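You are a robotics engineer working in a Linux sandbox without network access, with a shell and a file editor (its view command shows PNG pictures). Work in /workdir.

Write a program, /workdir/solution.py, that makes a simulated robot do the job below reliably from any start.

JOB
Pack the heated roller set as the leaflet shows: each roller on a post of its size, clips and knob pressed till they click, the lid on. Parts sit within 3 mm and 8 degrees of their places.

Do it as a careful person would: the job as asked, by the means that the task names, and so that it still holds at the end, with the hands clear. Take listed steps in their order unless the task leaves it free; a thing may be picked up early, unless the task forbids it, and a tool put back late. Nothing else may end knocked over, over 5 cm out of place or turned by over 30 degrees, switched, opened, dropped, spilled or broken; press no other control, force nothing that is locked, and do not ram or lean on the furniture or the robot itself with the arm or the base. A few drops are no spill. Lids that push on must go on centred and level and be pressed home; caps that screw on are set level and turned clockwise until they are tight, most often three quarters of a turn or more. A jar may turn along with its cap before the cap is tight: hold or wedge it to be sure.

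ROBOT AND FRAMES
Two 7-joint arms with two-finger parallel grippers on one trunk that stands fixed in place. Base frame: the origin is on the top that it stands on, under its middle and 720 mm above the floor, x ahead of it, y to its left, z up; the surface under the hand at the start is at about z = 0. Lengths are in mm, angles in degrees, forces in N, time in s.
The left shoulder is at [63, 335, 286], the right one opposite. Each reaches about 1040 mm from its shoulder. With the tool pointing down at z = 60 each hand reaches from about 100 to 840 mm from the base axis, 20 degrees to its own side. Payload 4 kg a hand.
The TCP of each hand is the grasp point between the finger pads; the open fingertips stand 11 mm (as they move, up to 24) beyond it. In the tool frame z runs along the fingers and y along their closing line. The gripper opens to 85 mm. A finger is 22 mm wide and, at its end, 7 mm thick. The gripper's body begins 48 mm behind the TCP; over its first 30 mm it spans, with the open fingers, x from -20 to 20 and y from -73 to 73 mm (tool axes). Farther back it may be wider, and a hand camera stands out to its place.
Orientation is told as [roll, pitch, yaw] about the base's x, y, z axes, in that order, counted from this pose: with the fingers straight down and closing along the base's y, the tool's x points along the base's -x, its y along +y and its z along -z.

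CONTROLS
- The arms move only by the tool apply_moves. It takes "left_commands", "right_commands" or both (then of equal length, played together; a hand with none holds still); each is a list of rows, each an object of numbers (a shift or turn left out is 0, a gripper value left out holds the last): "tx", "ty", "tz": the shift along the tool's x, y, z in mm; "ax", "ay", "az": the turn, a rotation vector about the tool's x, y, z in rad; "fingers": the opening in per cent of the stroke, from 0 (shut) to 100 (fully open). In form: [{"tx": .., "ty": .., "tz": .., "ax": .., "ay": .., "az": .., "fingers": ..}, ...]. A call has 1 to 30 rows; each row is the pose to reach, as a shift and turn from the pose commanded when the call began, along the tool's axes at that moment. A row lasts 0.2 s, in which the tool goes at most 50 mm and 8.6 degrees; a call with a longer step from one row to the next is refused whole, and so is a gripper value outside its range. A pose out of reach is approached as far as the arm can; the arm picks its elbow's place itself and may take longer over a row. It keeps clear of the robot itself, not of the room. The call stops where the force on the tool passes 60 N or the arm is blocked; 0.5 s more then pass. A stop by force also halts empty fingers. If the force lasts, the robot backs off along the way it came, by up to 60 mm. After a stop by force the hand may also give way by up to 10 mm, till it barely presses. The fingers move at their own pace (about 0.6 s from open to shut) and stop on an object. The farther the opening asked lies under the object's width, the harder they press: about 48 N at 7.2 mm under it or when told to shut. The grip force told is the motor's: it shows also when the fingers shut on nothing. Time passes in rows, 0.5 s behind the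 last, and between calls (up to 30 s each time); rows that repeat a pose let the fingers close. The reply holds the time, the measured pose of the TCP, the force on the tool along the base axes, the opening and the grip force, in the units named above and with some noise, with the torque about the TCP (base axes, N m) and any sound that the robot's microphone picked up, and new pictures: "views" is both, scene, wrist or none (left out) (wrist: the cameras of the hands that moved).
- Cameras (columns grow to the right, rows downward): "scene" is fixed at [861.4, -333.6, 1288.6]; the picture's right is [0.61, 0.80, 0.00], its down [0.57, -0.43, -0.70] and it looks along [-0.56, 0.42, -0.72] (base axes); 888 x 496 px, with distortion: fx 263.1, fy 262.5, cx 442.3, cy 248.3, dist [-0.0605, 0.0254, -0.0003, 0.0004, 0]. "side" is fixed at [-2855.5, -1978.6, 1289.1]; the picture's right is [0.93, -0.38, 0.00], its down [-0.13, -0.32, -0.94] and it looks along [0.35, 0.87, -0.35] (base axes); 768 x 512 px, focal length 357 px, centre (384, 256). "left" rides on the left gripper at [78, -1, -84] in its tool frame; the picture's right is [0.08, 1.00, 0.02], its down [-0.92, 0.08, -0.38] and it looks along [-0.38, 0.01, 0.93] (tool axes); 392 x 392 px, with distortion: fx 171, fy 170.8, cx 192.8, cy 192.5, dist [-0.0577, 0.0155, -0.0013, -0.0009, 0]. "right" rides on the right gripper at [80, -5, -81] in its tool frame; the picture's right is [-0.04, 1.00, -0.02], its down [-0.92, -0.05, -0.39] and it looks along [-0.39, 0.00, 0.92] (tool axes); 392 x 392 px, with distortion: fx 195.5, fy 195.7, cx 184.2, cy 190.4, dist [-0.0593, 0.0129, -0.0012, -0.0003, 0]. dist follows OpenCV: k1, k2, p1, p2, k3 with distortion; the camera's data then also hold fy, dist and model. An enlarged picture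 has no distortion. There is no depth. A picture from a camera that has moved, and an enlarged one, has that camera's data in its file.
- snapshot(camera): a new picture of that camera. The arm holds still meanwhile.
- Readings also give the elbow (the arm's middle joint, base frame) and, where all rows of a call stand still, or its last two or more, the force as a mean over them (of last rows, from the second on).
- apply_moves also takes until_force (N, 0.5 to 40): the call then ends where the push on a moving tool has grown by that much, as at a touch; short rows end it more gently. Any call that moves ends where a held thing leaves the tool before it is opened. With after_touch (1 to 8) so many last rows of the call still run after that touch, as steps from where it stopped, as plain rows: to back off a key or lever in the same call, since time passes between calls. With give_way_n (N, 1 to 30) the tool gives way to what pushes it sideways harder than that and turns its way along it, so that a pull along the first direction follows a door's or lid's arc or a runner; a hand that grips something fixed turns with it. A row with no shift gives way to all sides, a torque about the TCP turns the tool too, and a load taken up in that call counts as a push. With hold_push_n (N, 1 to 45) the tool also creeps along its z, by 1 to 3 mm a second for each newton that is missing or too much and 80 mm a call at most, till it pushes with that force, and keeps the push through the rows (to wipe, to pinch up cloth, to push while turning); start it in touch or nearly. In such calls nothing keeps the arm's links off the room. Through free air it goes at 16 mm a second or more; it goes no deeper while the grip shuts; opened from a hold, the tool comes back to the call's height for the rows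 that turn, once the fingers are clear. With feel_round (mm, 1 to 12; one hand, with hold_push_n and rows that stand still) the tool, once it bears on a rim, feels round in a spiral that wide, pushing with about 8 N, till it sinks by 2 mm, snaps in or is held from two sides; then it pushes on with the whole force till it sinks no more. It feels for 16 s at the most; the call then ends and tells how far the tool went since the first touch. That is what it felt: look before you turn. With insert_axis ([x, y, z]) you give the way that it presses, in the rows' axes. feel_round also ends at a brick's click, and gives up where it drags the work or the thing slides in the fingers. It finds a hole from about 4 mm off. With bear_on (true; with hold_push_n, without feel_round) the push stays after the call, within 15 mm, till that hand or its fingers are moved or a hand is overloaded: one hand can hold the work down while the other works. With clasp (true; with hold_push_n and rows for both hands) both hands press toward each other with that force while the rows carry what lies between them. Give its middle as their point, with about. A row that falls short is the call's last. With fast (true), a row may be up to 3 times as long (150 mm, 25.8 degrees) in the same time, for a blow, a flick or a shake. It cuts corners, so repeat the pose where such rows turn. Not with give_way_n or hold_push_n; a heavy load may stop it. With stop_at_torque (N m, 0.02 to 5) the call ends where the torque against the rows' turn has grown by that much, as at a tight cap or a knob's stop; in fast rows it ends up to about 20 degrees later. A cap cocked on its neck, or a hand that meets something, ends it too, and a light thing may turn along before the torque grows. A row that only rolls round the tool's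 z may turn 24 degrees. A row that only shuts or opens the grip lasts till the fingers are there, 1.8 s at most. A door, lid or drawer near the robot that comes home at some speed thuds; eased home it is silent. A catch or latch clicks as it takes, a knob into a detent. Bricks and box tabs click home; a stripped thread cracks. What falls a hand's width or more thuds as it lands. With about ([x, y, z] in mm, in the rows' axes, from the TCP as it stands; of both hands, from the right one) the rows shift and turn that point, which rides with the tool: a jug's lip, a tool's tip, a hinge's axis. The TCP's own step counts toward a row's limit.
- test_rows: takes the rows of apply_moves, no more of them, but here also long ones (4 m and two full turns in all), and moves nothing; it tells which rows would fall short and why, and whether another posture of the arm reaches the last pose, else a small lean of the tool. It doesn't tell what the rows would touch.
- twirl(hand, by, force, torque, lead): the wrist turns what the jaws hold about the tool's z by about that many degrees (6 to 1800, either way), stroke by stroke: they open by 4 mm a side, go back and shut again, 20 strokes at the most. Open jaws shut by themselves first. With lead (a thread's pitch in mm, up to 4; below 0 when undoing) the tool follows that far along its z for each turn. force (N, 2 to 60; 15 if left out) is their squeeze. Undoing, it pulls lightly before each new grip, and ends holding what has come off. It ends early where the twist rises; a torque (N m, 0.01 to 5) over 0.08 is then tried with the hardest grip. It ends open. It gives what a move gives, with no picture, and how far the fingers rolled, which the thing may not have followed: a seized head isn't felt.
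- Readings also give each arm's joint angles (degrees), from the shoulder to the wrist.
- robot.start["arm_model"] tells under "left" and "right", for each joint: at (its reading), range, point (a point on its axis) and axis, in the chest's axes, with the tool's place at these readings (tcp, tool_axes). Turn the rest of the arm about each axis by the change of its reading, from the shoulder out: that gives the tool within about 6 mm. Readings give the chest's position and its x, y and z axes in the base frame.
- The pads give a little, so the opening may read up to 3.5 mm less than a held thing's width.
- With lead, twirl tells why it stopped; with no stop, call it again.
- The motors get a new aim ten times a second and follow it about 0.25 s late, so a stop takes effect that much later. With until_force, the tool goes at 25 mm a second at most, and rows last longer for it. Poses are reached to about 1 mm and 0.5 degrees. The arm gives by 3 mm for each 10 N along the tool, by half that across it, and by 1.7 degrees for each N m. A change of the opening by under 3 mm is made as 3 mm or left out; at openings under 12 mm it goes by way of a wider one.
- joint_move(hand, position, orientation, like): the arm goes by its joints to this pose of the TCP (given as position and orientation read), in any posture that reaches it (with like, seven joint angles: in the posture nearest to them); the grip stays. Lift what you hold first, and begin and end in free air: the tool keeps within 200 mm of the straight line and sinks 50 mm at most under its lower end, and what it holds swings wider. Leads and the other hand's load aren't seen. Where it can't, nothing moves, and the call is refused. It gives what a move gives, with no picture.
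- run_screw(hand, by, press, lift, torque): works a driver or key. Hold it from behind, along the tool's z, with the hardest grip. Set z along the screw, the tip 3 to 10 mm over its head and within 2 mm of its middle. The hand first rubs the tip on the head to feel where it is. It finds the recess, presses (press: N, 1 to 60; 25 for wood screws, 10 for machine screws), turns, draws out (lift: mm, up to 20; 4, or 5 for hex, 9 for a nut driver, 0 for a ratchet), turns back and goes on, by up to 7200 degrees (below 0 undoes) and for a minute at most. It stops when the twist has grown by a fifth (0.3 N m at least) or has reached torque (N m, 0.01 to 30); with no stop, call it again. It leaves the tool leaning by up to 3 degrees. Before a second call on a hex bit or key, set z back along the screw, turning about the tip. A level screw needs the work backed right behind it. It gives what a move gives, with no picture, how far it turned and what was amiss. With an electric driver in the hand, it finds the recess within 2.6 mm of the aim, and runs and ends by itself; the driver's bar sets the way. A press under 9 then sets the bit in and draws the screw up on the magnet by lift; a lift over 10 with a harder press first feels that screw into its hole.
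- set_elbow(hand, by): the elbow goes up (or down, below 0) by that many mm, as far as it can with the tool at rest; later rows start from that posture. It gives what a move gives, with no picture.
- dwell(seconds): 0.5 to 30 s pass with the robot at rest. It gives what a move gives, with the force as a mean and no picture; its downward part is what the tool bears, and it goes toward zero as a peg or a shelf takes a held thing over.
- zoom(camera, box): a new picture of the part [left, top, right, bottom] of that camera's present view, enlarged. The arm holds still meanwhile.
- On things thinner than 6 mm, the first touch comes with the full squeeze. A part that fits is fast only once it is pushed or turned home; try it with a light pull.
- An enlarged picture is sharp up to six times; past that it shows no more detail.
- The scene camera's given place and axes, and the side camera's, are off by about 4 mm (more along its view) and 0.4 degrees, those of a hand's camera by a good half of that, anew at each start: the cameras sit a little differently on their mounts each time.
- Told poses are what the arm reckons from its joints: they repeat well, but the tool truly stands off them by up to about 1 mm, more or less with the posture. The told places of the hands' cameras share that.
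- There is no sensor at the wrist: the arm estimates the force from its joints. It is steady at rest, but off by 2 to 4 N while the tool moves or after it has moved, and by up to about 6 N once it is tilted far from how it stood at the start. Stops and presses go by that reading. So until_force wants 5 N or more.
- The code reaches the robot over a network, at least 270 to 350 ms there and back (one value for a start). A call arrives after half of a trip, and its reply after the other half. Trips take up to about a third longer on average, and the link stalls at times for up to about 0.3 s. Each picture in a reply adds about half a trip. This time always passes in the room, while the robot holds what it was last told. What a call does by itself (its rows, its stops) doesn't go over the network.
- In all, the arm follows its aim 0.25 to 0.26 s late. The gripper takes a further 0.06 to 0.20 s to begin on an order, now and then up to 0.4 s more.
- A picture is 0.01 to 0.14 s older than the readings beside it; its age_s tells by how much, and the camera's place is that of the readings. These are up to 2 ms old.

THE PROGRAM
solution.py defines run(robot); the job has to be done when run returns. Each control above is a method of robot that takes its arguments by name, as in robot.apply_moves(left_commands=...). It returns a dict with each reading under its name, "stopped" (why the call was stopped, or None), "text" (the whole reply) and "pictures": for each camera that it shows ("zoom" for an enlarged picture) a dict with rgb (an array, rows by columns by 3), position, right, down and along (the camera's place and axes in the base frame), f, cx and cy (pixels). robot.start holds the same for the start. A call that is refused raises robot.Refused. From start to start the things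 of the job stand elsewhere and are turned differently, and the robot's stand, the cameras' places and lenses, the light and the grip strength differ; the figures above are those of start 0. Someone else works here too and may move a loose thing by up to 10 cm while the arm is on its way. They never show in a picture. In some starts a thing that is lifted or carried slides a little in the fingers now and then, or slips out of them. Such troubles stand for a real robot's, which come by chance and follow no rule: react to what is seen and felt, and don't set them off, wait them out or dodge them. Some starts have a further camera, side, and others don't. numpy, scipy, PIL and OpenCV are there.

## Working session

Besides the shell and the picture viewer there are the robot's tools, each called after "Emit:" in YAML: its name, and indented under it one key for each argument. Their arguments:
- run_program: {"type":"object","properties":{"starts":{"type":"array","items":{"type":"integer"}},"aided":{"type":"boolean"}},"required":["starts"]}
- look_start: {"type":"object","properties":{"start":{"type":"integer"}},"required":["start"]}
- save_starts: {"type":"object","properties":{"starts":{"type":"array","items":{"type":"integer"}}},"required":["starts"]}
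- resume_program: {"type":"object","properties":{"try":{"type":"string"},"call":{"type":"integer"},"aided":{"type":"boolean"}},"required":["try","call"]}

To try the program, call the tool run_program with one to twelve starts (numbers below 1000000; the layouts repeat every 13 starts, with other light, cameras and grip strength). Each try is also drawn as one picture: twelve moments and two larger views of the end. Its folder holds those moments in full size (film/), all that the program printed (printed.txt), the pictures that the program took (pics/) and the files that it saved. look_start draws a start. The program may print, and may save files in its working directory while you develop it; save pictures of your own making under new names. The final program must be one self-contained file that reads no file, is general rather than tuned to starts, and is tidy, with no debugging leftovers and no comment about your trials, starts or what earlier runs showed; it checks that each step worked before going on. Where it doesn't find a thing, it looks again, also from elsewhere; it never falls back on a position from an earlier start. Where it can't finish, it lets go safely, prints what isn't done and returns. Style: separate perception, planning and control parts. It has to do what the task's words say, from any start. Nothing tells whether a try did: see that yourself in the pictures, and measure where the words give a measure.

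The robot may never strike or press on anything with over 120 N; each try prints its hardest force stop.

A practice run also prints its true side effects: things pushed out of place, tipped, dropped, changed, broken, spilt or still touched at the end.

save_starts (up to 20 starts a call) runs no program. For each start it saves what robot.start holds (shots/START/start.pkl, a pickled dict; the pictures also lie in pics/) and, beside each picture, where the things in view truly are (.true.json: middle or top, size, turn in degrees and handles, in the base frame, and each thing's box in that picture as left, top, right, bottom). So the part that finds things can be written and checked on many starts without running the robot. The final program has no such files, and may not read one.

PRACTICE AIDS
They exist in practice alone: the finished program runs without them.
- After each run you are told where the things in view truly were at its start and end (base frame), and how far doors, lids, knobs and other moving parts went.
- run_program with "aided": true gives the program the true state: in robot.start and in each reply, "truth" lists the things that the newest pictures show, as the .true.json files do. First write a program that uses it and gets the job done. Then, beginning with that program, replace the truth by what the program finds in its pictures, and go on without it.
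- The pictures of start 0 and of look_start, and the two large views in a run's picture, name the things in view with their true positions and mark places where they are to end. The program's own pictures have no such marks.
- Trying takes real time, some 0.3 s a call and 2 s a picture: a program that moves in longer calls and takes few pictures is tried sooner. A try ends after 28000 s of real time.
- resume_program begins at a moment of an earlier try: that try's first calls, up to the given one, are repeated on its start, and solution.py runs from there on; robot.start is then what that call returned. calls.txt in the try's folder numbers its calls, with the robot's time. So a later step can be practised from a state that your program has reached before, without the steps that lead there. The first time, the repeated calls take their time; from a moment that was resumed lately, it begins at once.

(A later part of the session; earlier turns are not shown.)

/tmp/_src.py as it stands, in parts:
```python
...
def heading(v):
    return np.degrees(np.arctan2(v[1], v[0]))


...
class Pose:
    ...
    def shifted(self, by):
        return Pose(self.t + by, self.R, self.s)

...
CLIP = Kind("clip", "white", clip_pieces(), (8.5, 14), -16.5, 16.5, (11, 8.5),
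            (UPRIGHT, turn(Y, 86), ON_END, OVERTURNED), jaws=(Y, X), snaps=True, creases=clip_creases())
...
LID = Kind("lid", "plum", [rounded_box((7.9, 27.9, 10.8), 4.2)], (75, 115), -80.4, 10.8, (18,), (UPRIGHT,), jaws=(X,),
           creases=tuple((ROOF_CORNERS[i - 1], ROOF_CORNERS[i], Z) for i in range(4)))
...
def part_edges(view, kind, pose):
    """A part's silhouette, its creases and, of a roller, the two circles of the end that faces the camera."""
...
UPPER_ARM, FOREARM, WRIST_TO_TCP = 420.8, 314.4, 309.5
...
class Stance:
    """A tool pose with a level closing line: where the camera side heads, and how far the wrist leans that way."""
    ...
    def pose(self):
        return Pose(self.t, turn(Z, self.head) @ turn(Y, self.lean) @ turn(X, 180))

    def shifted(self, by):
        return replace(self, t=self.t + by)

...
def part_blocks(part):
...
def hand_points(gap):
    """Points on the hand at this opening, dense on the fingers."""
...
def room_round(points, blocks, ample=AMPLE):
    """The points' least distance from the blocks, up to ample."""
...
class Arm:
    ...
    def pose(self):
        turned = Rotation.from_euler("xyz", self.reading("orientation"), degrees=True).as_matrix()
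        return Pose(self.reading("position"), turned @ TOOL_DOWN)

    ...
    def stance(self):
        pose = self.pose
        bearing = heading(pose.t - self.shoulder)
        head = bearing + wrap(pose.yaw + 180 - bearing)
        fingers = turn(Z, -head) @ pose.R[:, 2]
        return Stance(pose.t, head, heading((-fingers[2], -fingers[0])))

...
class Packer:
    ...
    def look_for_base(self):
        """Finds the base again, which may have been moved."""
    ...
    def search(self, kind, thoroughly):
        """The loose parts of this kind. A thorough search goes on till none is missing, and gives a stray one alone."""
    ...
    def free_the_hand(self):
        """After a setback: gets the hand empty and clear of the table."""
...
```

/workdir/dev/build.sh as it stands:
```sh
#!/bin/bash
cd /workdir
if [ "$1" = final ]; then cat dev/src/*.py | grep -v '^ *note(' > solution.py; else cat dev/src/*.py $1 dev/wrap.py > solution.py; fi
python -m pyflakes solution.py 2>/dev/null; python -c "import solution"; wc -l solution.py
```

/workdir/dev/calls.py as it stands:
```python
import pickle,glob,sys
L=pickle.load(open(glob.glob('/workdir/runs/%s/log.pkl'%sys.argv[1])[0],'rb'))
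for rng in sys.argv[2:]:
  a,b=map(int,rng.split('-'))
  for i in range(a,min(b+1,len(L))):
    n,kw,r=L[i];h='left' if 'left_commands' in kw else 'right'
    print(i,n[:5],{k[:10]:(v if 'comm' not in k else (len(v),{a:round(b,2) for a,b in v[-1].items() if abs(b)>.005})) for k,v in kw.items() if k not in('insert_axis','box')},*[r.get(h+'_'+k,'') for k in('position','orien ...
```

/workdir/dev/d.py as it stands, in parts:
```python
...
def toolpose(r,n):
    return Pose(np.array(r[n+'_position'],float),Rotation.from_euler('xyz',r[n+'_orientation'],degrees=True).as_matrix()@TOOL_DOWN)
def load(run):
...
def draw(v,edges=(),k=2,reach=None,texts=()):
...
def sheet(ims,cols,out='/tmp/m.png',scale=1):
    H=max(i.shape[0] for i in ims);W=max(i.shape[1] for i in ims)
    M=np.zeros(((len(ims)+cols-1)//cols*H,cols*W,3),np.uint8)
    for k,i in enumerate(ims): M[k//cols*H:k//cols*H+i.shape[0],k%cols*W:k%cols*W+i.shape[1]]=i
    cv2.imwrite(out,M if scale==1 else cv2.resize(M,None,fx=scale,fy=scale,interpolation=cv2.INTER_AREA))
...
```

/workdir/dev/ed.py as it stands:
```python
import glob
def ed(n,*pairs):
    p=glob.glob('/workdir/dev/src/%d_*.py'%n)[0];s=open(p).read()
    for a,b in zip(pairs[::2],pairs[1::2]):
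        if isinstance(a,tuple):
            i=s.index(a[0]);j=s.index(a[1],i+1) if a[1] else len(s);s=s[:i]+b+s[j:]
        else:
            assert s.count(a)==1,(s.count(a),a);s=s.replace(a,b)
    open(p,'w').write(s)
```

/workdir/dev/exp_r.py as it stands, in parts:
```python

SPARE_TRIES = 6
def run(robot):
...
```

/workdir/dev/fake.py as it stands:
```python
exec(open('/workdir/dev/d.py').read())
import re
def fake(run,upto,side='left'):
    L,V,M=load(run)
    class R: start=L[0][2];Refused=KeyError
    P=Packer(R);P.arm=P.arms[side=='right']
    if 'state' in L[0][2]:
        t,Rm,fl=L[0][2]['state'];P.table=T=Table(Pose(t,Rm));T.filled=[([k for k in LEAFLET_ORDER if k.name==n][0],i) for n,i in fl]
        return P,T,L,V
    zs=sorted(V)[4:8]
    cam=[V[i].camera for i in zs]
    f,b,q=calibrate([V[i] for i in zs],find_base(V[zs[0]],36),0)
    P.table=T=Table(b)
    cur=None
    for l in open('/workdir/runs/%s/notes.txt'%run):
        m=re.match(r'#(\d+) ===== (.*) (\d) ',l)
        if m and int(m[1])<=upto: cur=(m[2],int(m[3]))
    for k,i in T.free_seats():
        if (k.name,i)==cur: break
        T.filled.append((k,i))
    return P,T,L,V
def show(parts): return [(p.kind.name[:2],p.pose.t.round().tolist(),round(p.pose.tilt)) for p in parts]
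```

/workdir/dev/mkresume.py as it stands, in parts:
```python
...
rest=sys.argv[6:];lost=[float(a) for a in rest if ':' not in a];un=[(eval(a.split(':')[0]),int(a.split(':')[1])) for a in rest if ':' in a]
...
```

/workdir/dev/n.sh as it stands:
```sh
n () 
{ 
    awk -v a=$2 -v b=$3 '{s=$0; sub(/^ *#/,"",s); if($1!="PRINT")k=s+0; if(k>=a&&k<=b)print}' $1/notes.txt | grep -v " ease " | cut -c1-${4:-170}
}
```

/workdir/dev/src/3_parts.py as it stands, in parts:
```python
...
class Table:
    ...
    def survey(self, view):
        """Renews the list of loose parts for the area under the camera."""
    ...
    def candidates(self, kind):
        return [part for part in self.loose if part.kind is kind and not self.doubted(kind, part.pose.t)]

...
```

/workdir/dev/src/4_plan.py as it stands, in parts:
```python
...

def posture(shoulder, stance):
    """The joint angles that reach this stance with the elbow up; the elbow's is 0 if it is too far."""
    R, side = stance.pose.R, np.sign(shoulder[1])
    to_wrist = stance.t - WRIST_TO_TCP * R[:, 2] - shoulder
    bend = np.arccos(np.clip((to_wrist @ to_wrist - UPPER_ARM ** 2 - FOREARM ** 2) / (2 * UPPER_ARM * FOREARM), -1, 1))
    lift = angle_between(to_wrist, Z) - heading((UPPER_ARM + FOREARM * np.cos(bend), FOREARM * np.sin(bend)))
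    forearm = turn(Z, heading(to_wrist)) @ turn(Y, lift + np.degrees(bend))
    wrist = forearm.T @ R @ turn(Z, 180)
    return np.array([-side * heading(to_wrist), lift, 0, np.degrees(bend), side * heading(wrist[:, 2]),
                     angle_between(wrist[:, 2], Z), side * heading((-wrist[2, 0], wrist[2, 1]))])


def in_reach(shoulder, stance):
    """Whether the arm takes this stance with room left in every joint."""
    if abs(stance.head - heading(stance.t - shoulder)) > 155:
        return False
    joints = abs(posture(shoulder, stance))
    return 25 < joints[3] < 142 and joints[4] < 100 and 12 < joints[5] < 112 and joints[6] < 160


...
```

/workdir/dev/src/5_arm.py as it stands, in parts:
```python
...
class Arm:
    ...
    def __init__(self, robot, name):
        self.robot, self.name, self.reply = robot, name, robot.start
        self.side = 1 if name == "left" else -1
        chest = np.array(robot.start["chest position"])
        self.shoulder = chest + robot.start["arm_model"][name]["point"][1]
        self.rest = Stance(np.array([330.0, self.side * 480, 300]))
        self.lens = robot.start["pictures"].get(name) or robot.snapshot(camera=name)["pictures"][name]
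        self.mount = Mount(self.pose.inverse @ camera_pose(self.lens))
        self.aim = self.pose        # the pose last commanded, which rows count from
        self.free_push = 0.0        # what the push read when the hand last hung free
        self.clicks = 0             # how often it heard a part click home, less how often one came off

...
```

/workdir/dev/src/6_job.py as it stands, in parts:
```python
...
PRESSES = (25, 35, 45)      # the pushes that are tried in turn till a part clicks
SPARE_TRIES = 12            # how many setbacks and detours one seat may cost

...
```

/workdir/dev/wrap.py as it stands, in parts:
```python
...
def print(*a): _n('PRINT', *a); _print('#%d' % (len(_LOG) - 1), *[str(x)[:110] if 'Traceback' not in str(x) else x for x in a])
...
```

```bash
cd /workdir/runs; . ../dev/n.sh; F='base \[\|drift\|seated\|fits\|felt'; n 022_start3 345 388 200 | grep -v "$F"; cd ../dev; python calls.py 022_start3 380-387 | cut -c1-230; python - <<'E'
import pickle
L=pickle.load(open('/workdir/runs/022_start3/log.pkl','rb'))
for i in range(380,388): print(i,L[i][2].get('left_joint angles'))
E
```

```text
#345 held [-0.06 -0.27 -0.13] [-0.13  0.17  0.04] 0.781 | vs truth [0.05 0.53 0.39] -148.0 0
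#345 place 0.0 8.167 [256.6  201.1   67.14]
#350 ===== small roller 3 664.2
#352 survey sm cl cl cl cl kn li
#356 take small roller [225.63 390.06  31.21] [-0.19 -0.01 -0.73] -0.0 0.0 0.725 grasp 0.0 16 14.08 | vs truth [-1.37 -0.94 -0.79] 178.0 0
#359 gripped -0.078 39.6 [ 0.  -0.8  1.6]
#359 DROP small roller row 3 of 12
PRINT Setback with the small roller: DROP row 3
#360 ===== small roller 3 680.6
#366 survey sm_ cl cl cl cl kn li
#369 survey cl cl cl cl sm_ kn li
#375 stray small roller [192.46 356.67  11.83] [ 0.77  0.64 -0.  ] 1.36 | vs truth [-0.54 -0.33 -0.17] 130.0 90
#375 aside small roller [192.46 356.67  11.83] 89.889 [258.9  -49.87  32.68] 0.0
#377 take small roller [192.83 356.69  12.91] [0.38 0.01 1.09] 40.066 89.889 0.75 grasp 39.939 40 8.394 | vs truth [-0.17 -0.31  0.91] 130.0 90
#380 gripped -1.795 45.8 [-0.4 -0.4  2.8]
   #382 731s left hand out of reach, approached as far as the arm can: row 3 (row 3: the arm would meet the other arm; short by 10.0 mm and 1.0 degrees)
PRINT Setback with the small roller: the left hand fell short of its aim
#382 ===== small roller 3 731.3
   #387 740s left hand out of reach, approached as far as the arm can: row 3 (row 3: the arm would meet the other arm; short by 19.0 mm and 0.0 degrees)
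PRINT Setback with the small roller: the left hand fell short of its aim
#387 ===== small roller 3 740.4
380 apply {'left_comma': (1, {'fingers': 15.25})} [198.2, 361.8, 31.9] [-0.2, -40.1, -139.9] [-0.4, -0.4, 2.8] 21.2 723.1  
381 apply {'left_comma': (30, {'tx': -201.26, 'ty': 337.69, 'tz': 18.55, 'ay': 1.38, 'az': -0.33})} [288.9, -4.1, 146.5] [0.1, 39.8, -122.4] [1.3, 1.4, -2.3] 21.2 729.9  
382 apply {'left_comma': (3, {'tx': -56.64, 'ty': 0.25, 'tz': -47.06, 'ax': 0.03, 'ay': 0.18, 'az': -0.03})} [255.4, -58.2, 146.4] [0.0, 48.4, -120.2] [1.6, 1.3, -1.7] 21.2 731.3  
383 apply {'left_comma': (1, {'tx': 0.93, 'tz': -0.82})} [255.4, -57.7, 147.4] [0.1, 48.4, -120.2] [1.8, 1.7, -1.8] 21.2 732.4  
384 apply {'left_comma': (5, {'tx': 44.95, 'ty': -0.17, 'tz': -39.47})} [255.2, -57.5, 207.9] [0.1, 48.8, -120.2] [0.6, 1.1, -2.7] 21.2 734.2  
385 joint {'hand': 'left', 'position': [255.2, -57.5, 207.9], 'orientatio': [0.0, 48.80006201487149, -120.27524152403713], 'like': [82.50065807233659, 49.682969714741766, 0.0, 68.04874138632775, 28.19427002683668, 102.703611838535
386 apply {'left_comma': (4, {'tx': 4.19, 'ty': -0.56, 'tz': -17.69, 'ay': 0.02})} [249.2, -66.8, 222.1] [0.2, 50.2, -119.8] [2.4, 1.3, -1.9] 21.2 738.9  
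387 apply {'left_comma': (3, {'tx': -58.0, 'ty': -0.06, 'tz': 48.73})} [249.2, -66.4, 165.3] [0.2, 50.1, -119.8] [0.9, 0.5, -0.3] 21.2 740.4  
380 [-7.3, 48.7, 29.8, 129.5, -30.4, 53.7, 25.0]
381 [99.3, 47.1, 39.5, 91.0, 5.5, 72.4, -124.5]
382 [101.1, 57.9, 38.8, 73.3, 4.3, 89.2, -129.0]
383 [101.1, 57.8, 38.9, 73.3, 4.3, 89.3, -129.0]
384 [101.5, 53.2, 40.2, 70.6, 6.9, 95.6, -126.4]
385 [83.2, 49.1, 1.9, 69.2, 27.1, 101.7, -145.5]
386 [84.5, 50.1, 2.6, 65.4, 27.4, 105.7, -144.7]
387 [84.6, 54.1, 2.8, 68.4, 26.3, 99.4, -147.9]
```

```bash
cd /workdir/runs; . ../dev/n.sh; F='base \[\|drift\|seated\|fits\|survey'; n 022_start6 163 250 190 | grep -v "$F"; n 022_start6 556 567 200 | grep -v "$F"; cd ../dev; python calls.py 022_start6 564-566 | cut -c1-230; cat > /tmp/t.py <<'E'
exec(open('/workdir/dev/d.py').read())
out=[]
for f in sorted(glob.glob('/workdir/runs/0[12][2346]_*/log.pkl')):
    L=pickle.load(open(f,'rb'))
    for i,(n,kw,r) in enumerate(L):
        if n!='apply_moves' or 'refused' in r: continue
        h='left' if 'left_commands' in kw else 'right';s=1 if h=='left' else -1
        p=toolpose(r,h);w=p(-WRIST_TO_TCP*Z)
        out.append((round(np.hypot(w[0]-63,w[1]+s*335)),round(np.hypot(*w[:2])),round(w[2]),'meet' in r['text'],f[14:25],i))
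print([o for o in sorted(out) if not o[3]][::25][:12]);print(sorted(o for o in out if o[3])[-12:]);print(sorted(out,key=lambda o:o[1])[:3])
E
python /tmp/t.py
```

```text
#163 felt [-0.31 -0.25 -0.52] [ 1.3 -0.1  2.1]
#164 gripped -2.794 24.6 [0.8 0.  1.4]
#164 DROP jumbo roller row 23 of 28
   #165 374s heard: thud
PRINT Setback with the jumbo roller: DROP row 23
#165 ===== jumbo roller 3 373.9
#178 stray jumbo roller [471.37  -9.01  16.34] [-0.44  0.88  0.16] 1.365 | vs truth [ 0.37 -0.01  0.34] -133.0 81
#178 aside jumbo roller [471.37  -9.01  16.34] 80.972 [417.67 -53.52  25.83] 90.0
#180 take jumbo roller [471.25  -9.17  16.63] [-0.11 -0.15  0.29] -241.161 80.972 0.692 grasp -153.632 8 11.192 | vs truth [ 0.25 -0.17  0.63] -133.0 81
#182 felt [ 0.32 -0.65  3.78] [2.  0.9 7.6]
PRINT Setback with the jumbo roller: the fingers met something beside the jumbo roller
#182 ===== jumbo roller 3 406.0
#197 stray jumbo roller [471.85  -8.75  16.81] [ 0.44 -0.88 -0.16] 1.377 | vs truth [0.85 0.25 0.81] -133.0 81
#197 aside jumbo roller [471.85  -8.75  16.81] 80.896 [417.67 -53.52  25.83] 90.0
#199 take jumbo roller [471.63  -8.6   15.72] [-0.22  0.15 -1.09] -70.665 80.896 0.717 grasp -153.227 0 9.157 | vs truth [ 0.63  0.4  -0.28] -133.0 81
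#201 felt [ 0.27 -0.2   0.31] [0.6 0.9 0.2]
#202 gripped -9.37 0.5 [2.4 0.8 4.1]
PRINT Setback with the jumbo roller: the fingers did not get hold of the jumbo roller
#203 ===== jumbo roller 3 446.8
#218 stray jumbo roller [472.92 -13.8   15.56] [-0.44  0.89  0.12] 1.326 | vs truth [-0.08 -0.8   0.56] -137.0 83
#218 aside jumbo roller [472.92 -13.8   15.56] 83.36 [417.67 -53.52  25.8 ] 90.0
#220 take jumbo roller [473.64 -13.12  14.49] [ 0.72  0.68 -1.07] -242.451 83.36 0.717 grasp -153.6 0 9.152 | vs truth [ 0.64 -0.12 -0.51] -137.0 83
#222 felt [0.06 0.12 0.33] [1.6 0.9 1.1]
#223 gripped -0.485 36.2 [2.6 1.6 3.2]
#225 held [-10.37  -0.24  15.95] [-0.05 12.9   0.1 ] 0.467 | vs truth [ -9.33   1.47 -16.22] 18.0 82
#227 felt [ 0.07  0.   -0.68] [1.4 1.9 0.4]
#229 ===== jumbo roller 3 503.8
#239 stray jumbo roller [426.84 -58.03  23.64] [-0.01  1.   -0.  ] 1.292 | vs truth [ 0.84 -0.03  0.64] 0.0 90
#239 aside jumbo roller [426.84 -58.03  23.64] 89.744 [397.67 -53.38  36.83] 0.0
#241 take jumbo roller [426.13 -57.72  22.42] [-0.71  0.31 -1.23] -269.599 89.744 0.617 grasp -89.539 -45 -3.059 | vs truth [ 0.13  0.28 -0.58] 0.0 90
#243 felt [-0.18 -0.19 -0.93] [-0.3 -0.4  2.3]
#244 gripped -2.796 25.4 [-0.1 -0.2  2.3]
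#246 held [-0.33 -0.13 -0.32] [-0.02 -0.07  0.03] 0.9 | vs truth [ 0.26 -0.18  0.2 ] 22.0 179
#248 felt [ 0.25 -0.25  0.5 ] [-0.4  0.5  3.3]
PRINT GAVE UP jumbo roller
   #566 1146s right hand out of reach, approached as far as the arm can: row 5 (row 5: the arm would meet the robot's body; short by 7.0 mm and 0.0 degrees)
PRINT Setback with the clip: the right hand fell short of its aim
#566 ===== clip 1 1146.2
564 apply {'right_comm': (3, {'tx': -24.95, 'ty': 79.91, 'tz': -0.03, 'fingers': 100.0})} [101.4, 82.1, 148.9] [-0.2, 0.1, 179.9] [0.2, -0.8, -0.1] 84.7 1143.7  
565 zoom {'camera': 'right'}       
566 apply {'right_comm': (6, {'tx': -0.13, 'ty': -160.13, 'tz': 0.33, 'fingers': 100.0})} [101.0, 210.0, 148.1] [0.1, 0.1, 179.9] [-0.8, 0.3, -0.3] 84.7 1146.2  
[(79, 315, 370, False, '022_start1/', 277), (93, 308, 358, False, '022_start1/', 272), (152, 313, 428, False, '022_start1/', 306), (154, 254, 450, False, '022_start3/', 481), (156, 315, 469, False, '016_start14', 254), (163, 316, 470, False, '016_start19', 252), (168, 321, 452, False, '012_start6/', 259), (176, 310, 410, False, '012_start11', 278), (182, 295, 464, False, '013_start3/', 293), (188, 377, 411, False, '014_start8/', 545), (192, 308, 469, False, '012_start7/', 273), (203, 250, 384, False, '022_start3/', 381)]
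[(93, 301, 365, True, '022_start3/', 403), (93, 302, 364, True, '022_start3/', 399), (93, 308, 358, True, '022_start1/', 271), (94, 301, 364, True, '022_start3/', 395), (108, 293, 352, True, '022_start3/', 382), (129, 234, 458, True, '022_start6/', 652), (130, 233, 458, True, '022_start6/', 566), (130, 234, 457, True, '022_start6/', 637), (130, 235, 458, True, '022_start6/', 595), (131, 233, 457, True, '022_start6/', 623), (131, 234, 457, True, '022_start6/', 609), (132, 232, 458, True, '022_start6/', 581)]
[(350, 111, 458, False, '014_start2/', 1031), (222, 125, 239, False, '022_start9/', 115), (222, 126, 346, False, '022_start9/', 114)]
```

```bash
cd /workdir/runs; python - <<'E'
import pickle,glob,numpy as np
for f in sorted(glob.glob('0*/log.pkl')):
    try: L=pickle.load(open(f,'rb'))
    except Exception: continue
    last=None
    for i,e in enumerate(L):
        if len(e)!=3: break
        nm,kw,r=e
        if isinstance(r,dict) and r.get('stopped') and 'held thing left' in r['stopped']:
            h='left' if 'left_commands' in kw else 'right'
            if any('fingers' in x for x in kw[h+'_commands']): continue
            print(f[:12],i,r['stopped'][:32],'of',len(kw[h+'_commands']),last[h+'_position'],r[h+'_position'],last[h+'_finger_gap'],last[h+'_grasp_force'])
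        if isinstance(r,dict) and 'left_position' in r: last=r
E
ls -d 0*/ | wc -l
```

```text
011_start11/ 137 stopped in row 5 (left hand): th of 16 [429.2, 322.6, 69.5] [428.3, 322.6, 143.8] 29.7 35.8
011_start11/ 459 stopped in row 5 (right hand): t of 21 [412.2, -213.4, 108.1] [411.8, -213.5, 197.2] 16.0 42.5
012_start11/ 159 stopped in row 11 (left hand): t of 14 [237.5, 318.4, 68.7] [273.1, 278.4, 177.2] 29.1 41.7
012_start3/l 67 stopped in row 8 (left hand): th of 14 [285.1, 361.2, 60.0] [292.7, 352.5, 169.3] 35.3 46.2
012_start4/l 66 stopped in row 7 (left hand): th of 13 [277.0, 350.9, 70.3] [277.5, 349.7, 178.0] 35.9 31.1
013_start3/l 30 stopped in row 19 (left hand): t of 22 [390.8, 469.4, 60.4] [407.5, 190.5, 169.4] 37.6 37.6
014_start2/l 760 stopped in row 21 (left hand): t of 26 [235.6, 438.9, 143.3] [235.1, 438.5, 49.7] 21.3 39.7
016_start9/l 237 stopped in row 5 (left hand): th of 16 [503.3, 342.0, 64.7] [503.4, 341.5, 143.4] 21.6 43.6
022_start9/l 130 stopped in row 5 (left hand): th of 8 [301.3, -70.9, 64.1] [301.1, -71.1, 143.0] 37.1 35.3
022_start9/l 224 stopped in row 5 (left hand): th of 6 [387.8, 154.3, 100.9] [387.5, 154.8, 173.8] 29.2 43.7
41
```

```bash
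cd /workdir/dev; python - <<'E'
from ed import ed
ed(4,'''    """Whether the arm takes this stance with room left in every joint."""
    if abs(stance.head - heading(stance.t - shoulder)) > 155:
        return False
''','''    """Whether the arm takes this stance with room left in every joint, and clear of the other arm at its rest."""
    other_arm = np.array([shoulder, rest_of(shoulder).t]) * (1, -1, 1)
    room = np.hypot(*(other_arm - stance.pose(-WRIST_TO_TCP * Z))[:, :2].T).min()
    if room < 150 or abs(stance.head - heading(stance.t - shoulder)) > 155:
        return False
''',"def posture(shoulder, stance):","""def rest_of(shoulder):
    \"\"\"Where an arm waits, out of the other one's way.\"\"\"
    return Stance(np.array([330.0, np.sign(shoulder[1]) * 480, 300]))


def posture(shoulder, stance):""")
ed(5,"Stance(np.array([330.0, self.side * 480, 300]))","rest_of(self.shoulder)")
ed(6,"SPARE_TRIES = 12 ","SPARE_TRIES = 16 ")
E
cd ../runs; . ../dev/n.sh; F='base \[\|drift\|seated\|fits\|survey'; n 022_start3 490 498 190 | grep -v "$F"; n 022_start3 556 574 190 | grep  "take\|stray"; n 022_start6 686 760 190 | grep  "take\|aside\|PRINT"; cd ../dev;  python calls.py 022_start6 553-553 | cut -c1-200; python mkresume.py 022_start6 553 right CLIP 1 200 160 JUMBO:3; sed -i 's/^SPARE_TRIES = 6/SPARE_TRIES = 9/' mkresume.py exp_r.py; ./build.sh dev/exp_r.py
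```

```text
#490 stray clip [242.19 125.21  50.28] [0.66 0.69 0.31] 1.279 | vs truth [0.19 0.21 0.28] -47.0 72
#490 aside clip [242.19 125.21  50.28] 72.236 [355.5  -17.18  19.18] 0.0
#492 take clip [242.3  125.38  52.32] [0.11 0.17 2.04] 42.828 72.236 0.408 grasp 42.776 27 -3.376 | vs truth [0.3  0.38 2.32] -47.0 72
#494 felt [ 0.42 -0.29 -0.37] [0.2 0.1 1. ]
#495 gripped -3.962 36.2 [ 2.3 -1.9  1.4]
#497 held [14.3  -0.33  9.04] [  0.   -26.08   0.11] 0.409 | vs truth [-14.41  -1.04   5.9 ] 82.0 3
PRINT Setback with the clip: the clip cannot be set down as it is held
#497 ===== clip 2 955.4
#559 take knob [ 336.87 -328.28    4.53] [-0.51  0.3  -6.55] -0.0 0.0 0.083 grasp 80.0 -16 10.923
#572 take knob [ 267.08 -281.81    9.96] [-0.47  0.52 -1.12] -0.0 0.0 0.917 grasp 0.0 8 14.44
PRINT Setback with the knob: DROP row 6
#699 take knob [ 257.37 -340.55   14.47] [ 0.05  0.15 -0.76] 0.0 0.0 0.967 grasp -50.0 16 11.185
PRINT Setback with the knob: the fingers met something beside the knob
#715 aside clip [ 255.45 -296.     28.26] 0.0 [237.54 -72.28  23.33] 0.0
#717 take clip [ 255.42 -295.99   27.54] [-0.03  0.02 -0.71] -0.456 0.0 0.912 grasp -0.377 16 11.564
#733 aside lid [ 374.73 -247.54   84.86] 0.0 [ 416.3  -253.51   87.23] 0.0
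#735 take lid [ 375.31 -247.08   85.97] [0.58 0.46 1.11] 0.727 0.0 0.887 grasp -89.788 0 13.847 | vs truth [-0.69 -0.08  0.47] 90.0 0
#752 take knob [ 257.5  -340.32   14.11] [ 0.32  0.39 -1.13] 0.0 0.0 0.967 grasp -50.0 16 10.894
553 apply {'right_comm': (17, {'tx': -70.0, 'ty': -240.97, 'tz': -108.15, 'az': -0.14, 'fingers': 31.69})} [200.4, 151.2, 160.7] [0.0, 0.1, 180.0] [-1.3, 0.6, -0.9] 27.3 1116.3  
2035 solution.pyTraceback (most recent call last):
  File "/workdir/dev/mkresume.py", line 4, in <module>
    P,T,L,V=fake(run,call,side)
            ~~~~^^^^^^^^^^^^^^^
  File "<string>", line 12, in fake
  File "/tmp/_src.py", line 620, in calibrate
    for edges, on_base in ((edges_of(view, base), 1), (finger_edges(view), 0)):
                            ~~~~~~~~^^^^^^^^^^^^
  File "/tmp/_src.py", line 568, in edges_of
    masks[view] = above, parts, parts | view.cover(post_pieces(pose), 2)
                                                   ~~~~~~~~~~~^^^^^^
  File "/tmp/_src.py", line 452, in post_pieces
    return [pose(lathe([(kind.bore, 0), (kind.bore, POST_HEIGHT)], 12) + seat.t * (1, 1, 0))
            ~~~~^^^^^^^^^^^^^^^^^^^^^^^^^^^^^^^^^^^^^^^^^^^^^^^^^^^^^^^^^^^^^^^^^^^^^^^^^^^^
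TypeError: 'NoneType' object is not callable
```

Emit:
resume_program:
  try: "022_start6"
  call: 553
  aided: true

```text
start 6: the program ran to its end; ended at 1425 s after 137 calls; force stops 0; side effects: none; picture: runs/023_start6/film.png
truly, at the start (base frame, mm): jumbo heated roller middle [257.0, 428.0, 36.0], turned 161.0 degrees; jumbo heated roller middle [315.0, 327.0, 36.0], turned 3.0 degrees; jumbo heated roller middle [354.0, 433.0, 36.0], turned -140.0 degrees; jumbo heated roller middle [415.0, 426.0, 36.0], turned 108.0 degrees; large heated roller middle [234.0, 312.0, 36.0], turned 159.0 degrees; large heated roller middle [310.0, 421.0, 36.0], turned -128.0 degrees; large heated roller middle [370.0, 323.0, 36.0], turned -59.0 degrees; large heated roller middle [413.0, 323.0, 36.0], turned -136.0 degrees; small heated roller middle [236.0, 360.0, 36.0], turned 51.0 degrees; small heated roller middle [290.0, 368.0, 36.0], turned 88.0 degrees; small heated roller middle [348.0, 364.0, 36.0], turned 125.0 degrees; small heated roller middle [420.0, 366.0, 36.0], turned 137.0 degrees; roller set lid middle [370.0, -249.0, 51.0], turned 90.0 degrees; butterfly clip middle [240.0, -145.0, 22.0], turned 85.0 degrees; butterfly clip middle [256.0, -200.0, 27.0], turned -90.0 degrees; butterfly clip middle [237.0, -238.0, 22.0], turned -86.0 degrees
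truly, at the end (base frame, mm): jumbo heated roller middle [345.0, 175.0, 72.0], turned -170.0 degrees; jumbo heated roller middle [397.0, -54.0, 36.0], turned 22.0 degrees; jumbo heated roller middle [345.0, 63.0, 72.0], turned -143.0 degrees; jumbo heated roller middle [344.0, 119.0, 72.0], turned 78.0 degrees; large heated roller middle [295.0, 231.0, 72.0], turned -180.0 degrees; large heated roller middle [294.0, 119.0, 72.0], turned -128.0 degrees; large heated roller middle [294.0, 63.0, 72.0], turned -60.0 degrees; large heated roller middle [294.0, 175.0, 72.0], turned -164.0 degrees; small heated roller middle [251.0, 176.0, 72.0], turned 112.0 degrees; small heated roller middle [249.0, 64.0, 72.0], turned 78.0 degrees; small heated roller middle [251.0, 232.0, 72.0], turned 98.0 degrees; small heated roller middle [250.0, 120.0, 72.0], turned 137.0 degrees; roller set lid middle [371.0, -249.0, 51.0], turned 90.0 degrees; butterfly clip middle [241.0, 202.0, 58.0], turned 24.0 degrees; butterfly clip middle [197.0, 246.0, 64.0], turned -90.0 degrees; butterfly clip middle [237.0, -238.0, 22.0], turned -86.0 degrees
#16 Setback with the lid: the lid has moved
#29 Setback with the lid: the lid has moved
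#42 Setback with the lid: the lid has moved
#55 Setback with the lid: the lid has moved
#68 Setback with the lid: the lid has moved
#81 Setback with the lid: the lid has moved
#94 Setback with the lid: the lid has moved
#107 Setback with the lid: the lid has moved
#121 Setback with the lid: the lid has moved
#134 Setback with the lid: the lid has moved
#134 result False
```

```bash
cd /workdir/dev; sed -i "s/zs=sorted(V)\[4:8\]/zs=[i for i in sorted(V) if V[i].name=='left' and i>3][:4]/" fake.py; python calls.py 022_start6 700-701 753-754 | cut -c1-250; python mkresume.py 022_start6 553 right CLIP 1 200 160 JUMBO:3 && ./build.sh dev/exp_r.py && tail -4 exp_r.py
```

```text
700 apply {'right_comm': (3, {'tx': 1.99, 'ty': -0.4, 'tz': 6.74, 'fingers': 42.22})} [260.8, -344.6, 56.7] [-0.1, -16.1, 130.1] [-2.0, -0.1, 2.6] 35.6 1435.9  
701 apply {'right_comm': (6, {'tx': 6.17, 'ty': 0.01, 'tz': 21.9}), 'until_forc': 8.0} [261.2, -344.6, 56.7] [-0.1, -16.1, 130.1] [-0.1, 1.7, 0.9] 35.6 1437.2  stopped in row 2 (right hand): the force on the tool changed by as much as was asked; the 
753 apply {'right_comm': (3, {'tx': 1.72, 'ty': -0.58, 'tz': 6.77, 'fingers': 42.22})} [260.7, -344.3, 56.5] [0.3, -16.1, 130.0] [-2.1, 0.7, 0.9] 36.3 1542.3  
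754 apply {'right_comm': (6, {'tx': 6.31, 'ty': -0.06, 'tz': 22.19}), 'until_forc': 8.0} [260.8, -344.3, 32.3] [0.2, -15.8, 130.0] [-0.9, 1.7, -0.4] 36.3 1544.4  
2035 solution.py
    packer.rise(20)
    for xy in LOOKOUTS[:2]: packer.survey(packer.look_from(packer.table.base((*xy, 290))))
    print('result', packer.fill(CLIP, 1))
    packer.withdraw()
```

```bash
cd /workdir/runs; . ../dev/n.sh; n 022_start6 652 752 150 | grep "survey\|====\|PRINT"; cd ../dev; cat > /tmp/t.py <<'E'
exec(open('/workdir/dev/fake.py').read())
P,T,L,V=fake('022_start6',690,'right')
T.filled=[f for f in T.filled if f[0] is not CLIP or f[1]==0]
ims=[]
for i in sorted(V):
    if 686<i<700 and V[i].kind=='snapshot':
        T.survey(V[i]);print(i,show(T.loose),[round(p.pose.yaw) for p in T.candidates(LID)]);ims.append(draw(V[i],[part_edges(V[i],p.kind,p.pose) for p in T.loose],k=1.5))
st=Stance(np.array([260.8,-344.6,56.7]),-50,16)
for p in T.loose: print(p.kind.name,room_round(st.pose(hand_points(36)),part_blocks(p),50),room_round(st.shifted(-23*Z).pose(hand_points(36)),part_blocks(p),50))
ims.append(draw(V[699],k=1.5));sheet(ims,3)
E
python /tmp/t.py
```

```text
PRINT Setback with the clip: the right hand fell short of its aim
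PRINT GAVE UP clip
#653 ===== knob 0 1344.9
#655 survey ju kn cl cl li
PRINT Setback with the knob: DROP row 9
#665 ===== knob 0 1368.7
#674 survey kn cl ju li
#676 survey ju kn li
PRINT Setback with the knob: DROP row 6
#686 ===== knob 0 1411.6
#693 survey kn cl ju
PRINT Setback with the knob: the fingers met something beside the knob
#701 ===== knob 0 1437.2
#708 survey kn cl ju
#711 survey ju kn cl cl li
#727 ===== knob 0 1487.6
#729 survey kn cl ju cl li
#731 survey ju kn li
#746 ===== knob 0 1530.7
#748 survey kn cl ju li
690 [('ju', [398.0, -54.0, 37.0], 0)] []
693 [('kn', [257.0, -341.0, 15.0], 0), ('cl', [255.0, -296.0, 26.0], 0), ('ju', [398.0, -54.0, 37.0], 0)] []
knob 9.766947236204395 3.631184106900225
clip 8.023490204422842 8.023490204422842
jumbo roller 50 50
```

View /tmp/m.png

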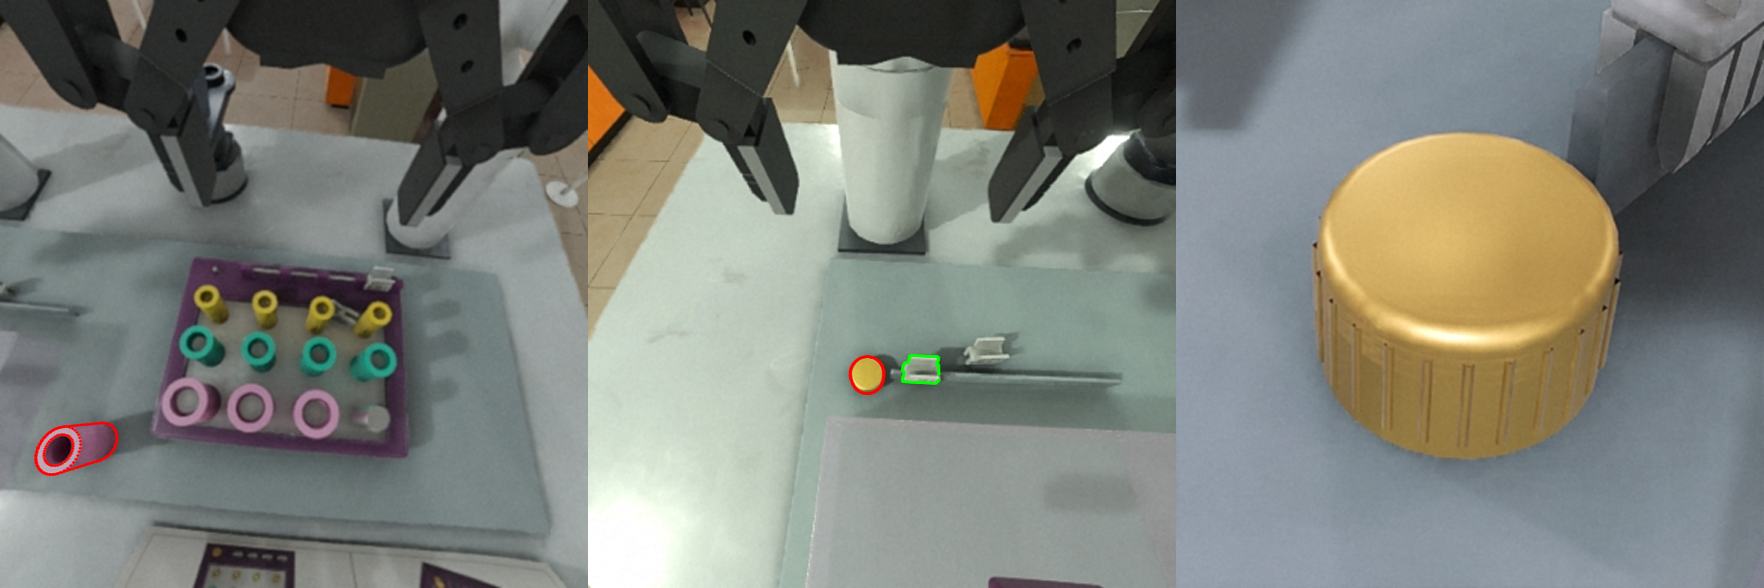

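Emit:
resume_program:
  try: "022_start6"
  call: 553
  aided: true

```text
start 6: the program ran to its end; ended at 1447 s after 152 calls; force stops 0; side effects: none; picture: runs/024_start6/film.png
truly, at the start (base frame, mm): jumbo heated roller middle [257.0, 428.0, 36.0], turned 161.0 degrees; jumbo heated roller middle [315.0, 327.0, 36.0], turned 3.0 degrees; jumbo heated roller middle [354.0, 433.0, 36.0], turned -140.0 degrees; jumbo heated roller middle [415.0, 426.0, 36.0], turned 108.0 degrees; large heated roller middle [234.0, 312.0, 36.0], turned 159.0 degrees; large heated roller middle [310.0, 421.0, 36.0], turned -128.0 degrees; large heated roller middle [370.0, 323.0, 36.0], turned -59.0 degrees; large heated roller middle [413.0, 323.0, 36.0], turned -136.0 degrees; small heated roller middle [236.0, 360.0, 36.0], turned 51.0 degrees; small heated roller middle [290.0, 368.0, 36.0], turned 88.0 degrees; small heated roller middle [348.0, 364.0, 36.0], turned 125.0 degrees; small heated roller middle [420.0, 366.0, 36.0], turned 137.0 degrees; roller set lid middle [370.0, -249.0, 51.0], turned 90.0 degrees; butterfly clip middle [240.0, -145.0, 22.0], turned 85.0 degrees; butterfly clip middle [256.0, -200.0, 27.0], turned -90.0 degrees; butterfly clip middle [237.0, -238.0, 22.0], turned -86.0 degrees
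truly, at the end (base frame, mm): jumbo heated roller middle [345.0, 175.0, 72.0], turned -170.0 degrees; jumbo heated roller middle [397.0, -54.0, 36.0], turned 22.0 degrees; jumbo heated roller middle [345.0, 63.0, 72.0], turned -143.0 degrees; jumbo heated roller middle [344.0, 119.0, 72.0], turned 78.0 degrees; large heated roller middle [295.0, 231.0, 72.0], turned -180.0 degrees; large heated roller middle [294.0, 119.0, 72.0], turned -128.0 degrees; large heated roller middle [294.0, 63.0, 72.0], turned -60.0 degrees; large heated roller middle [294.0, 175.0, 72.0], turned -164.0 degrees; small heated roller middle [251.0, 176.0, 72.0], turned 112.0 degrees; small heated roller middle [249.0, 64.0, 72.0], turned 78.0 degrees; small heated roller middle [251.0, 232.0, 72.0], turned 98.0 degrees; small heated roller middle [250.0, 120.0, 72.0], turned 137.0 degrees; roller set lid middle [371.0, -249.0, 51.0], turned 90.0 degrees; butterfly clip middle [241.0, 202.0, 58.0], turned 24.0 degrees; butterfly clip middle [197.0, 246.0, 64.0], turned -90.0 degrees; butterfly clip middle [237.0, -238.0, 22.0], turned -86.0 degrees
#17 Setback with the clip: the right hand fell short of its aim
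#31 Setback with the clip: the right hand fell short of its aim
#46 Setback with the clip: the right hand fell short of its aim
#60 Setback with the clip: the right hand fell short of its aim
#74 Setback with the clip: the right hand fell short of its aim
#88 Setback with the clip: the right hand fell short of its aim
#103 Setback with the clip: the right hand fell short of its aim
#117 Setback with the clip: the right hand fell short of its aim
#132 Setback with the clip: the right hand fell short of its aim
#146 Setback with the clip: the right hand fell short of its aim
#146 result False
```

```bash
cd /workdir/runs; . ../dev/n.sh; n 024_start6 8 17 200; cd ../dev; python calls.py 024_start6 13-17 | cut -c1-200;  python - <<'E'
import pickle
L=pickle.load(open('/workdir/runs/024_start6/log.pkl','rb'))
for i in range(13,18): print(i,L[i][2].get('right_joint angles'),L[i][2].get('right_elbow'))
E
```

```text
#8 drift [ 10.1  -4.6 -26.  122.1  -2.1  62.1 -35.2]
#10 survey ju kn cl cl li
#10 ===== clip 1 1136.6
#12 survey ju kn cl cl li
   #17 1148s right hand out of reach, approached as far as the arm can: row 5 (row 5: the arm would meet the other arm; short by 13.0 mm and 1.0 degrees)
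PRINT Setback with the clip: the right hand fell short of its aim
#17 ===== clip 1 1148.1
13 apply {'right_comm': (1, {'tx': -5.38, 'ty': 3.02, 'tz': 19.91, 'fingers': 100.0})} [127.1, 161.9, 147.4] [0.0, 0.0, 179.9] [0.4, -1.3, 0.0] 84.7 1143.8  
14 zoom {'camera': 'right'}       
15 apply {'right_comm': (3, {'tx': -25.07, 'ty': 80.04, 'tz': -0.04, 'fingers': 100.0})} [101.4, 81.5, 147.6] [-0.2, 0.0, 179.9] [-0.5, 0.2, -0.3] 84.7 1145.7  
16 zoom {'camera': 'right'}       
17 apply {'right_comm': (5, {'tx': -26.38, 'ty': -130.68, 'tz': -24.66, 'ay': -0.28, 'fingers': 100.0})} [77.7, 200.6, 170.2] [0.1, -14.4, -179.9] [0.3, 0.5, -1.2] 84.7 1148.1  
13 [76.5, 34.7, -8.9, 89.7, 6.1, 56.1, -87.4] [121.2, -99.1, 632.1]
14 None None
15 [77.1, 25.6, -9.6, 106.5, 5.6, 48.1, -89.6] [106.0, -155.0, 666.0]
16 None None
17 [71.3, 39.5, -15.1, 78.8, -5.2, 64.6, -80.7] [150.8, -79.1, 611.0]
```

```bash
cd /workdir/dev; python - <<'E'
from ed import ed
ed(4,"    room = np.hypot(*(other_arm - stance.pose(-WRIST_TO_TCP * Z))[:, :2].T).min()\n",
"    room = min(np.hypot(*(other_arm - point)[:, :2].T).min() for point in (stance.t, stance.pose(-WRIST_TO_TCP * Z)))\n")
ed(6,"""                    self.free_the_hand()
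                    self.look_for_base()
""","""                    self.recover(kind)
""","    def fill(self, kind, index):",'''    def recover(self, kind):
        """After a setback with this kind: frees the hand, and finds the base and the lid, the two large things, again."""
        self.free_the_hand()
        self.look_for_base()
        if kind is not LID and not self.table.candidates(LID):
            with suppress(Setback):
                self.search(LID, True)

    def fill(self, kind, index):''')
E
./build.sh dev/exp_r.py
```

```text
2042 solution.py
```

Emit:
resume_program:
  try: "022_start6"
  call: 553
  aided: true

```text
start 6: the program ran to its end; ended at 2067 s after 363 calls; force stops 0; side effects: none; picture: runs/025_start6/film.png
truly, at the start (base frame, mm): jumbo heated roller middle [257.0, 428.0, 36.0], turned 161.0 degrees; jumbo heated roller middle [315.0, 327.0, 36.0], turned 3.0 degrees; jumbo heated roller middle [354.0, 433.0, 36.0], turned -140.0 degrees; jumbo heated roller middle [415.0, 426.0, 36.0], turned 108.0 degrees; large heated roller middle [234.0, 312.0, 36.0], turned 159.0 degrees; large heated roller middle [310.0, 421.0, 36.0], turned -128.0 degrees; large heated roller middle [370.0, 323.0, 36.0], turned -59.0 degrees; large heated roller middle [413.0, 323.0, 36.0], turned -136.0 degrees; small heated roller middle [236.0, 360.0, 36.0], turned 51.0 degrees; small heated roller middle [290.0, 368.0, 36.0], turned 88.0 degrees; small heated roller middle [348.0, 364.0, 36.0], turned 125.0 degrees; small heated roller middle [420.0, 366.0, 36.0], turned 137.0 degrees; roller set lid middle [370.0, -249.0, 51.0], turned 90.0 degrees; butterfly clip middle [240.0, -145.0, 22.0], turned 85.0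 degrees; butterfly clip middle [256.0, -200.0, 27.0], turned -90.0 degrees; butterfly clip middle [237.0, -238.0, 22.0], turned -86.0 degrees
truly, at the end (base frame, mm): jumbo heated roller middle [345.0, 175.0, 72.0], turned -170.0 degrees; jumbo heated roller middle [223.0, -29.0, 23.0], turned 4.0 degrees; jumbo heated roller middle [345.0, 63.0, 72.0], turned -143.0 degrees; jumbo heated roller middle [344.0, 119.0, 72.0], turned 78.0 degrees; large heated roller middle [295.0, 231.0, 72.0], turned -180.0 degrees; large heated roller middle [294.0, 119.0, 72.0], turned -128.0 degrees; large heated roller middle [294.0, 63.0, 72.0], turned -60.0 degrees; large heated roller middle [294.0, 175.0, 72.0], turned -164.0 degrees; small heated roller middle [251.0, 176.0, 72.0], turned 112.0 degrees; small heated roller middle [249.0, 64.0, 72.0], turned 78.0 degrees; small heated roller middle [251.0, 232.0, 72.0], turned 98.0 degrees; small heated roller middle [250.0, 120.0, 72.0], turned 137.0 degrees; roller set lid middle [371.0, -249.0, 51.0], turned 90.0 degrees; butterfly clip middle [241.0, 202.0, 58.0], turned 24.0 degrees; butterfly clip middle [197.0, 246.0, 64.0], turned -90.0 degrees; butterfly clip middle [218.0, -75.0, 22.0], turned -88.0 degrees
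#159 Setback with the clip: there is no room to move the clip
#204 Setback with the clip: there is no room to move the clip
#226 Setback with the clip: there is no room to move the clip
#256 Setback with the clip: there is no room to move the clip
#280 Setback with the clip: there is no room to move the clip
#311 Setback with the clip: there is no room to move the clip
#335 Setback with the clip: there is no room to move the clip
#359 Setback with the clip: there is no room to move the clip
#359 result False
```

```bash
cd /workdir/runs; . ../dev/n.sh; n 025_start6 10 205 170 | grep -v 'base \[\|drift\|seated\|fits'; cd ../dev; python strays.py CLIP 025_start6
```

```text
#10 survey ju kn cl cl li
#10 ===== clip 1 1136.9
#12 survey ju kn cl cl li
#18 stray clip [190.14 158.66  48.68] [-0.06  0.19 -0.98] 0.423
#24 stray clip [247.79 152.03  87.11] [ 0.11 -0.53  0.84] 0.519
#26 survey ju kn cl li
#32 stray clip [ 303.01 -147.98   69.86] [ 0.03  0.22 -0.97] 0.874
#34 survey cl ju kn li
#36 aside clip [ 236.34 -238.69   23.8 ] 0.0 [218.55 -72.38  23.52] 0.0
#38 take clip [ 236.27 -238.53   22.65] [-0.07  0.16 -1.15] 4.239 0.0 0.885 grasp 4.221 16 11.321 | vs truth [-0.73 -0.53  0.65] -86.0 0
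#40 felt [0.73 0.02 0.19] [-0.7  1.9  1. ]
#41 gripped -0.0 38.0 [-0.7  2.   1.2]
#43 held [-0.15  0.08 -0.23] [-0.02  0.24 -0.03] 0.858 | vs truth [ 0.08 -0.54  0.39] -90.0 0
#45 felt [-0.29 -0.61  1.46] [-1.5  0.2  2.7]
#47 ===== clip 1 1219.3
#49 survey ju kn cl li
#55 stray clip [190.56 200.92  49.82] [-0.05  0.02 -1.  ] 0.399
#61 stray clip [241.14 188.24  87.95] [ 0.22 -0.97  0.06] 0.612 | vs truth [-9.86 12.24 15.95] 112.0 0
#63 survey ju kn cl li
#69 stray clip [ 304.15 -148.12   85.14] [0.17 0.1  0.98] 0.77
#75 stray clip [351.44 -11.83  11.71] [ 0.07  0.05 -1.  ] 0.471
#78 survey ju kn cl li
#84 stray clip [284.15 340.34  -0.66] [ 0.09 -0.08  0.99] 0.787
#90 stray clip [232.89 341.52   7.75] [-0.34  0.06 -0.94] 0.93
#92 survey ju kn cl_ li
#94 aside jumbo roller [397.64 -54.55  36.01] 0.0 [218.55 -72.38  37.02] 0.0
#96 take jumbo roller [397.67 -54.54  35.36] [ 0.02  0.01 -0.65] 0.0 0.0 0.845 grasp 0.0 0 16.0 | vs truth [ 0.67 -0.54 -0.64] 22.0 180
#98 felt [-0.37  0.14 -0.26] [1.1 0.4 0.6]
#99 gripped -2.764 25.8 [0.9 0.4 2.3]
#101 held [-0.17  0.22 -0.33] [0.1  0.52 0.01] 0.901 | vs truth [ 0.1  -1.02 -0.91] 22.0 180
   #103 1343s stopped in row 18 (left hand): the force on the tool changed by as much as was asked; the commanded pose now lies on the row's line, as far along as the too
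#103 felt [ 0.24 -0.1  32.59] [ 0.9 -0.1  2.2]
#105 ===== clip 1 1345.8
#109 survey kn ju li
#115 stray clip [238.97 175.35 117.77] [-0.46  0.88  0.09] 0.366
#121 stray clip [189.76 114.92  49.45] [-0.09  0.29 -0.95] 0.334
#123 survey ju_ kn cl li
#129 stray clip [ 255.92 -102.52    6.4 ] [ 0.08  0.1  -0.99] 0.606
#139 survey ju_ kn cl li
#145 stray clip [335.81 334.01 -17.23] [-0.04 -0.03  1.  ] 0.48
#151 stray clip [232.86 340.68   5.27] [-0.31  0.03 -0.95] 0.93
#153 survey ju_ kn cl_ li
#159 stray clip [233.13 341.48   7.77] [-0.23 -0.01 -0.97] 0.928
PRINT Setback with the clip: there is no room to move the clip
#159 ===== clip 1 1467.9
#167 survey ju_ kn li
#173 stray clip [244.94 263.25 -14.22] [ 0.5   0.34 -0.8 ] 0.712
#179 stray clip [245.73 240.42  36.79] [ 0.61  0.07 -0.79] 0.844
#181 survey ju_ kn li
#190 survey ju_ kn li
#196 stray clip [233.38 341.16   8.1 ] [-0.27  0.11 -0.96] 0.925
#198 survey ju_ kn cl_ li
#204 stray clip [232.44 341.56   5.92] [-0.22  0.01 -0.98] 0.912
PRINT Setback with the clip: there is no room to move the clip
#204 ===== clip 1 1570.2
```

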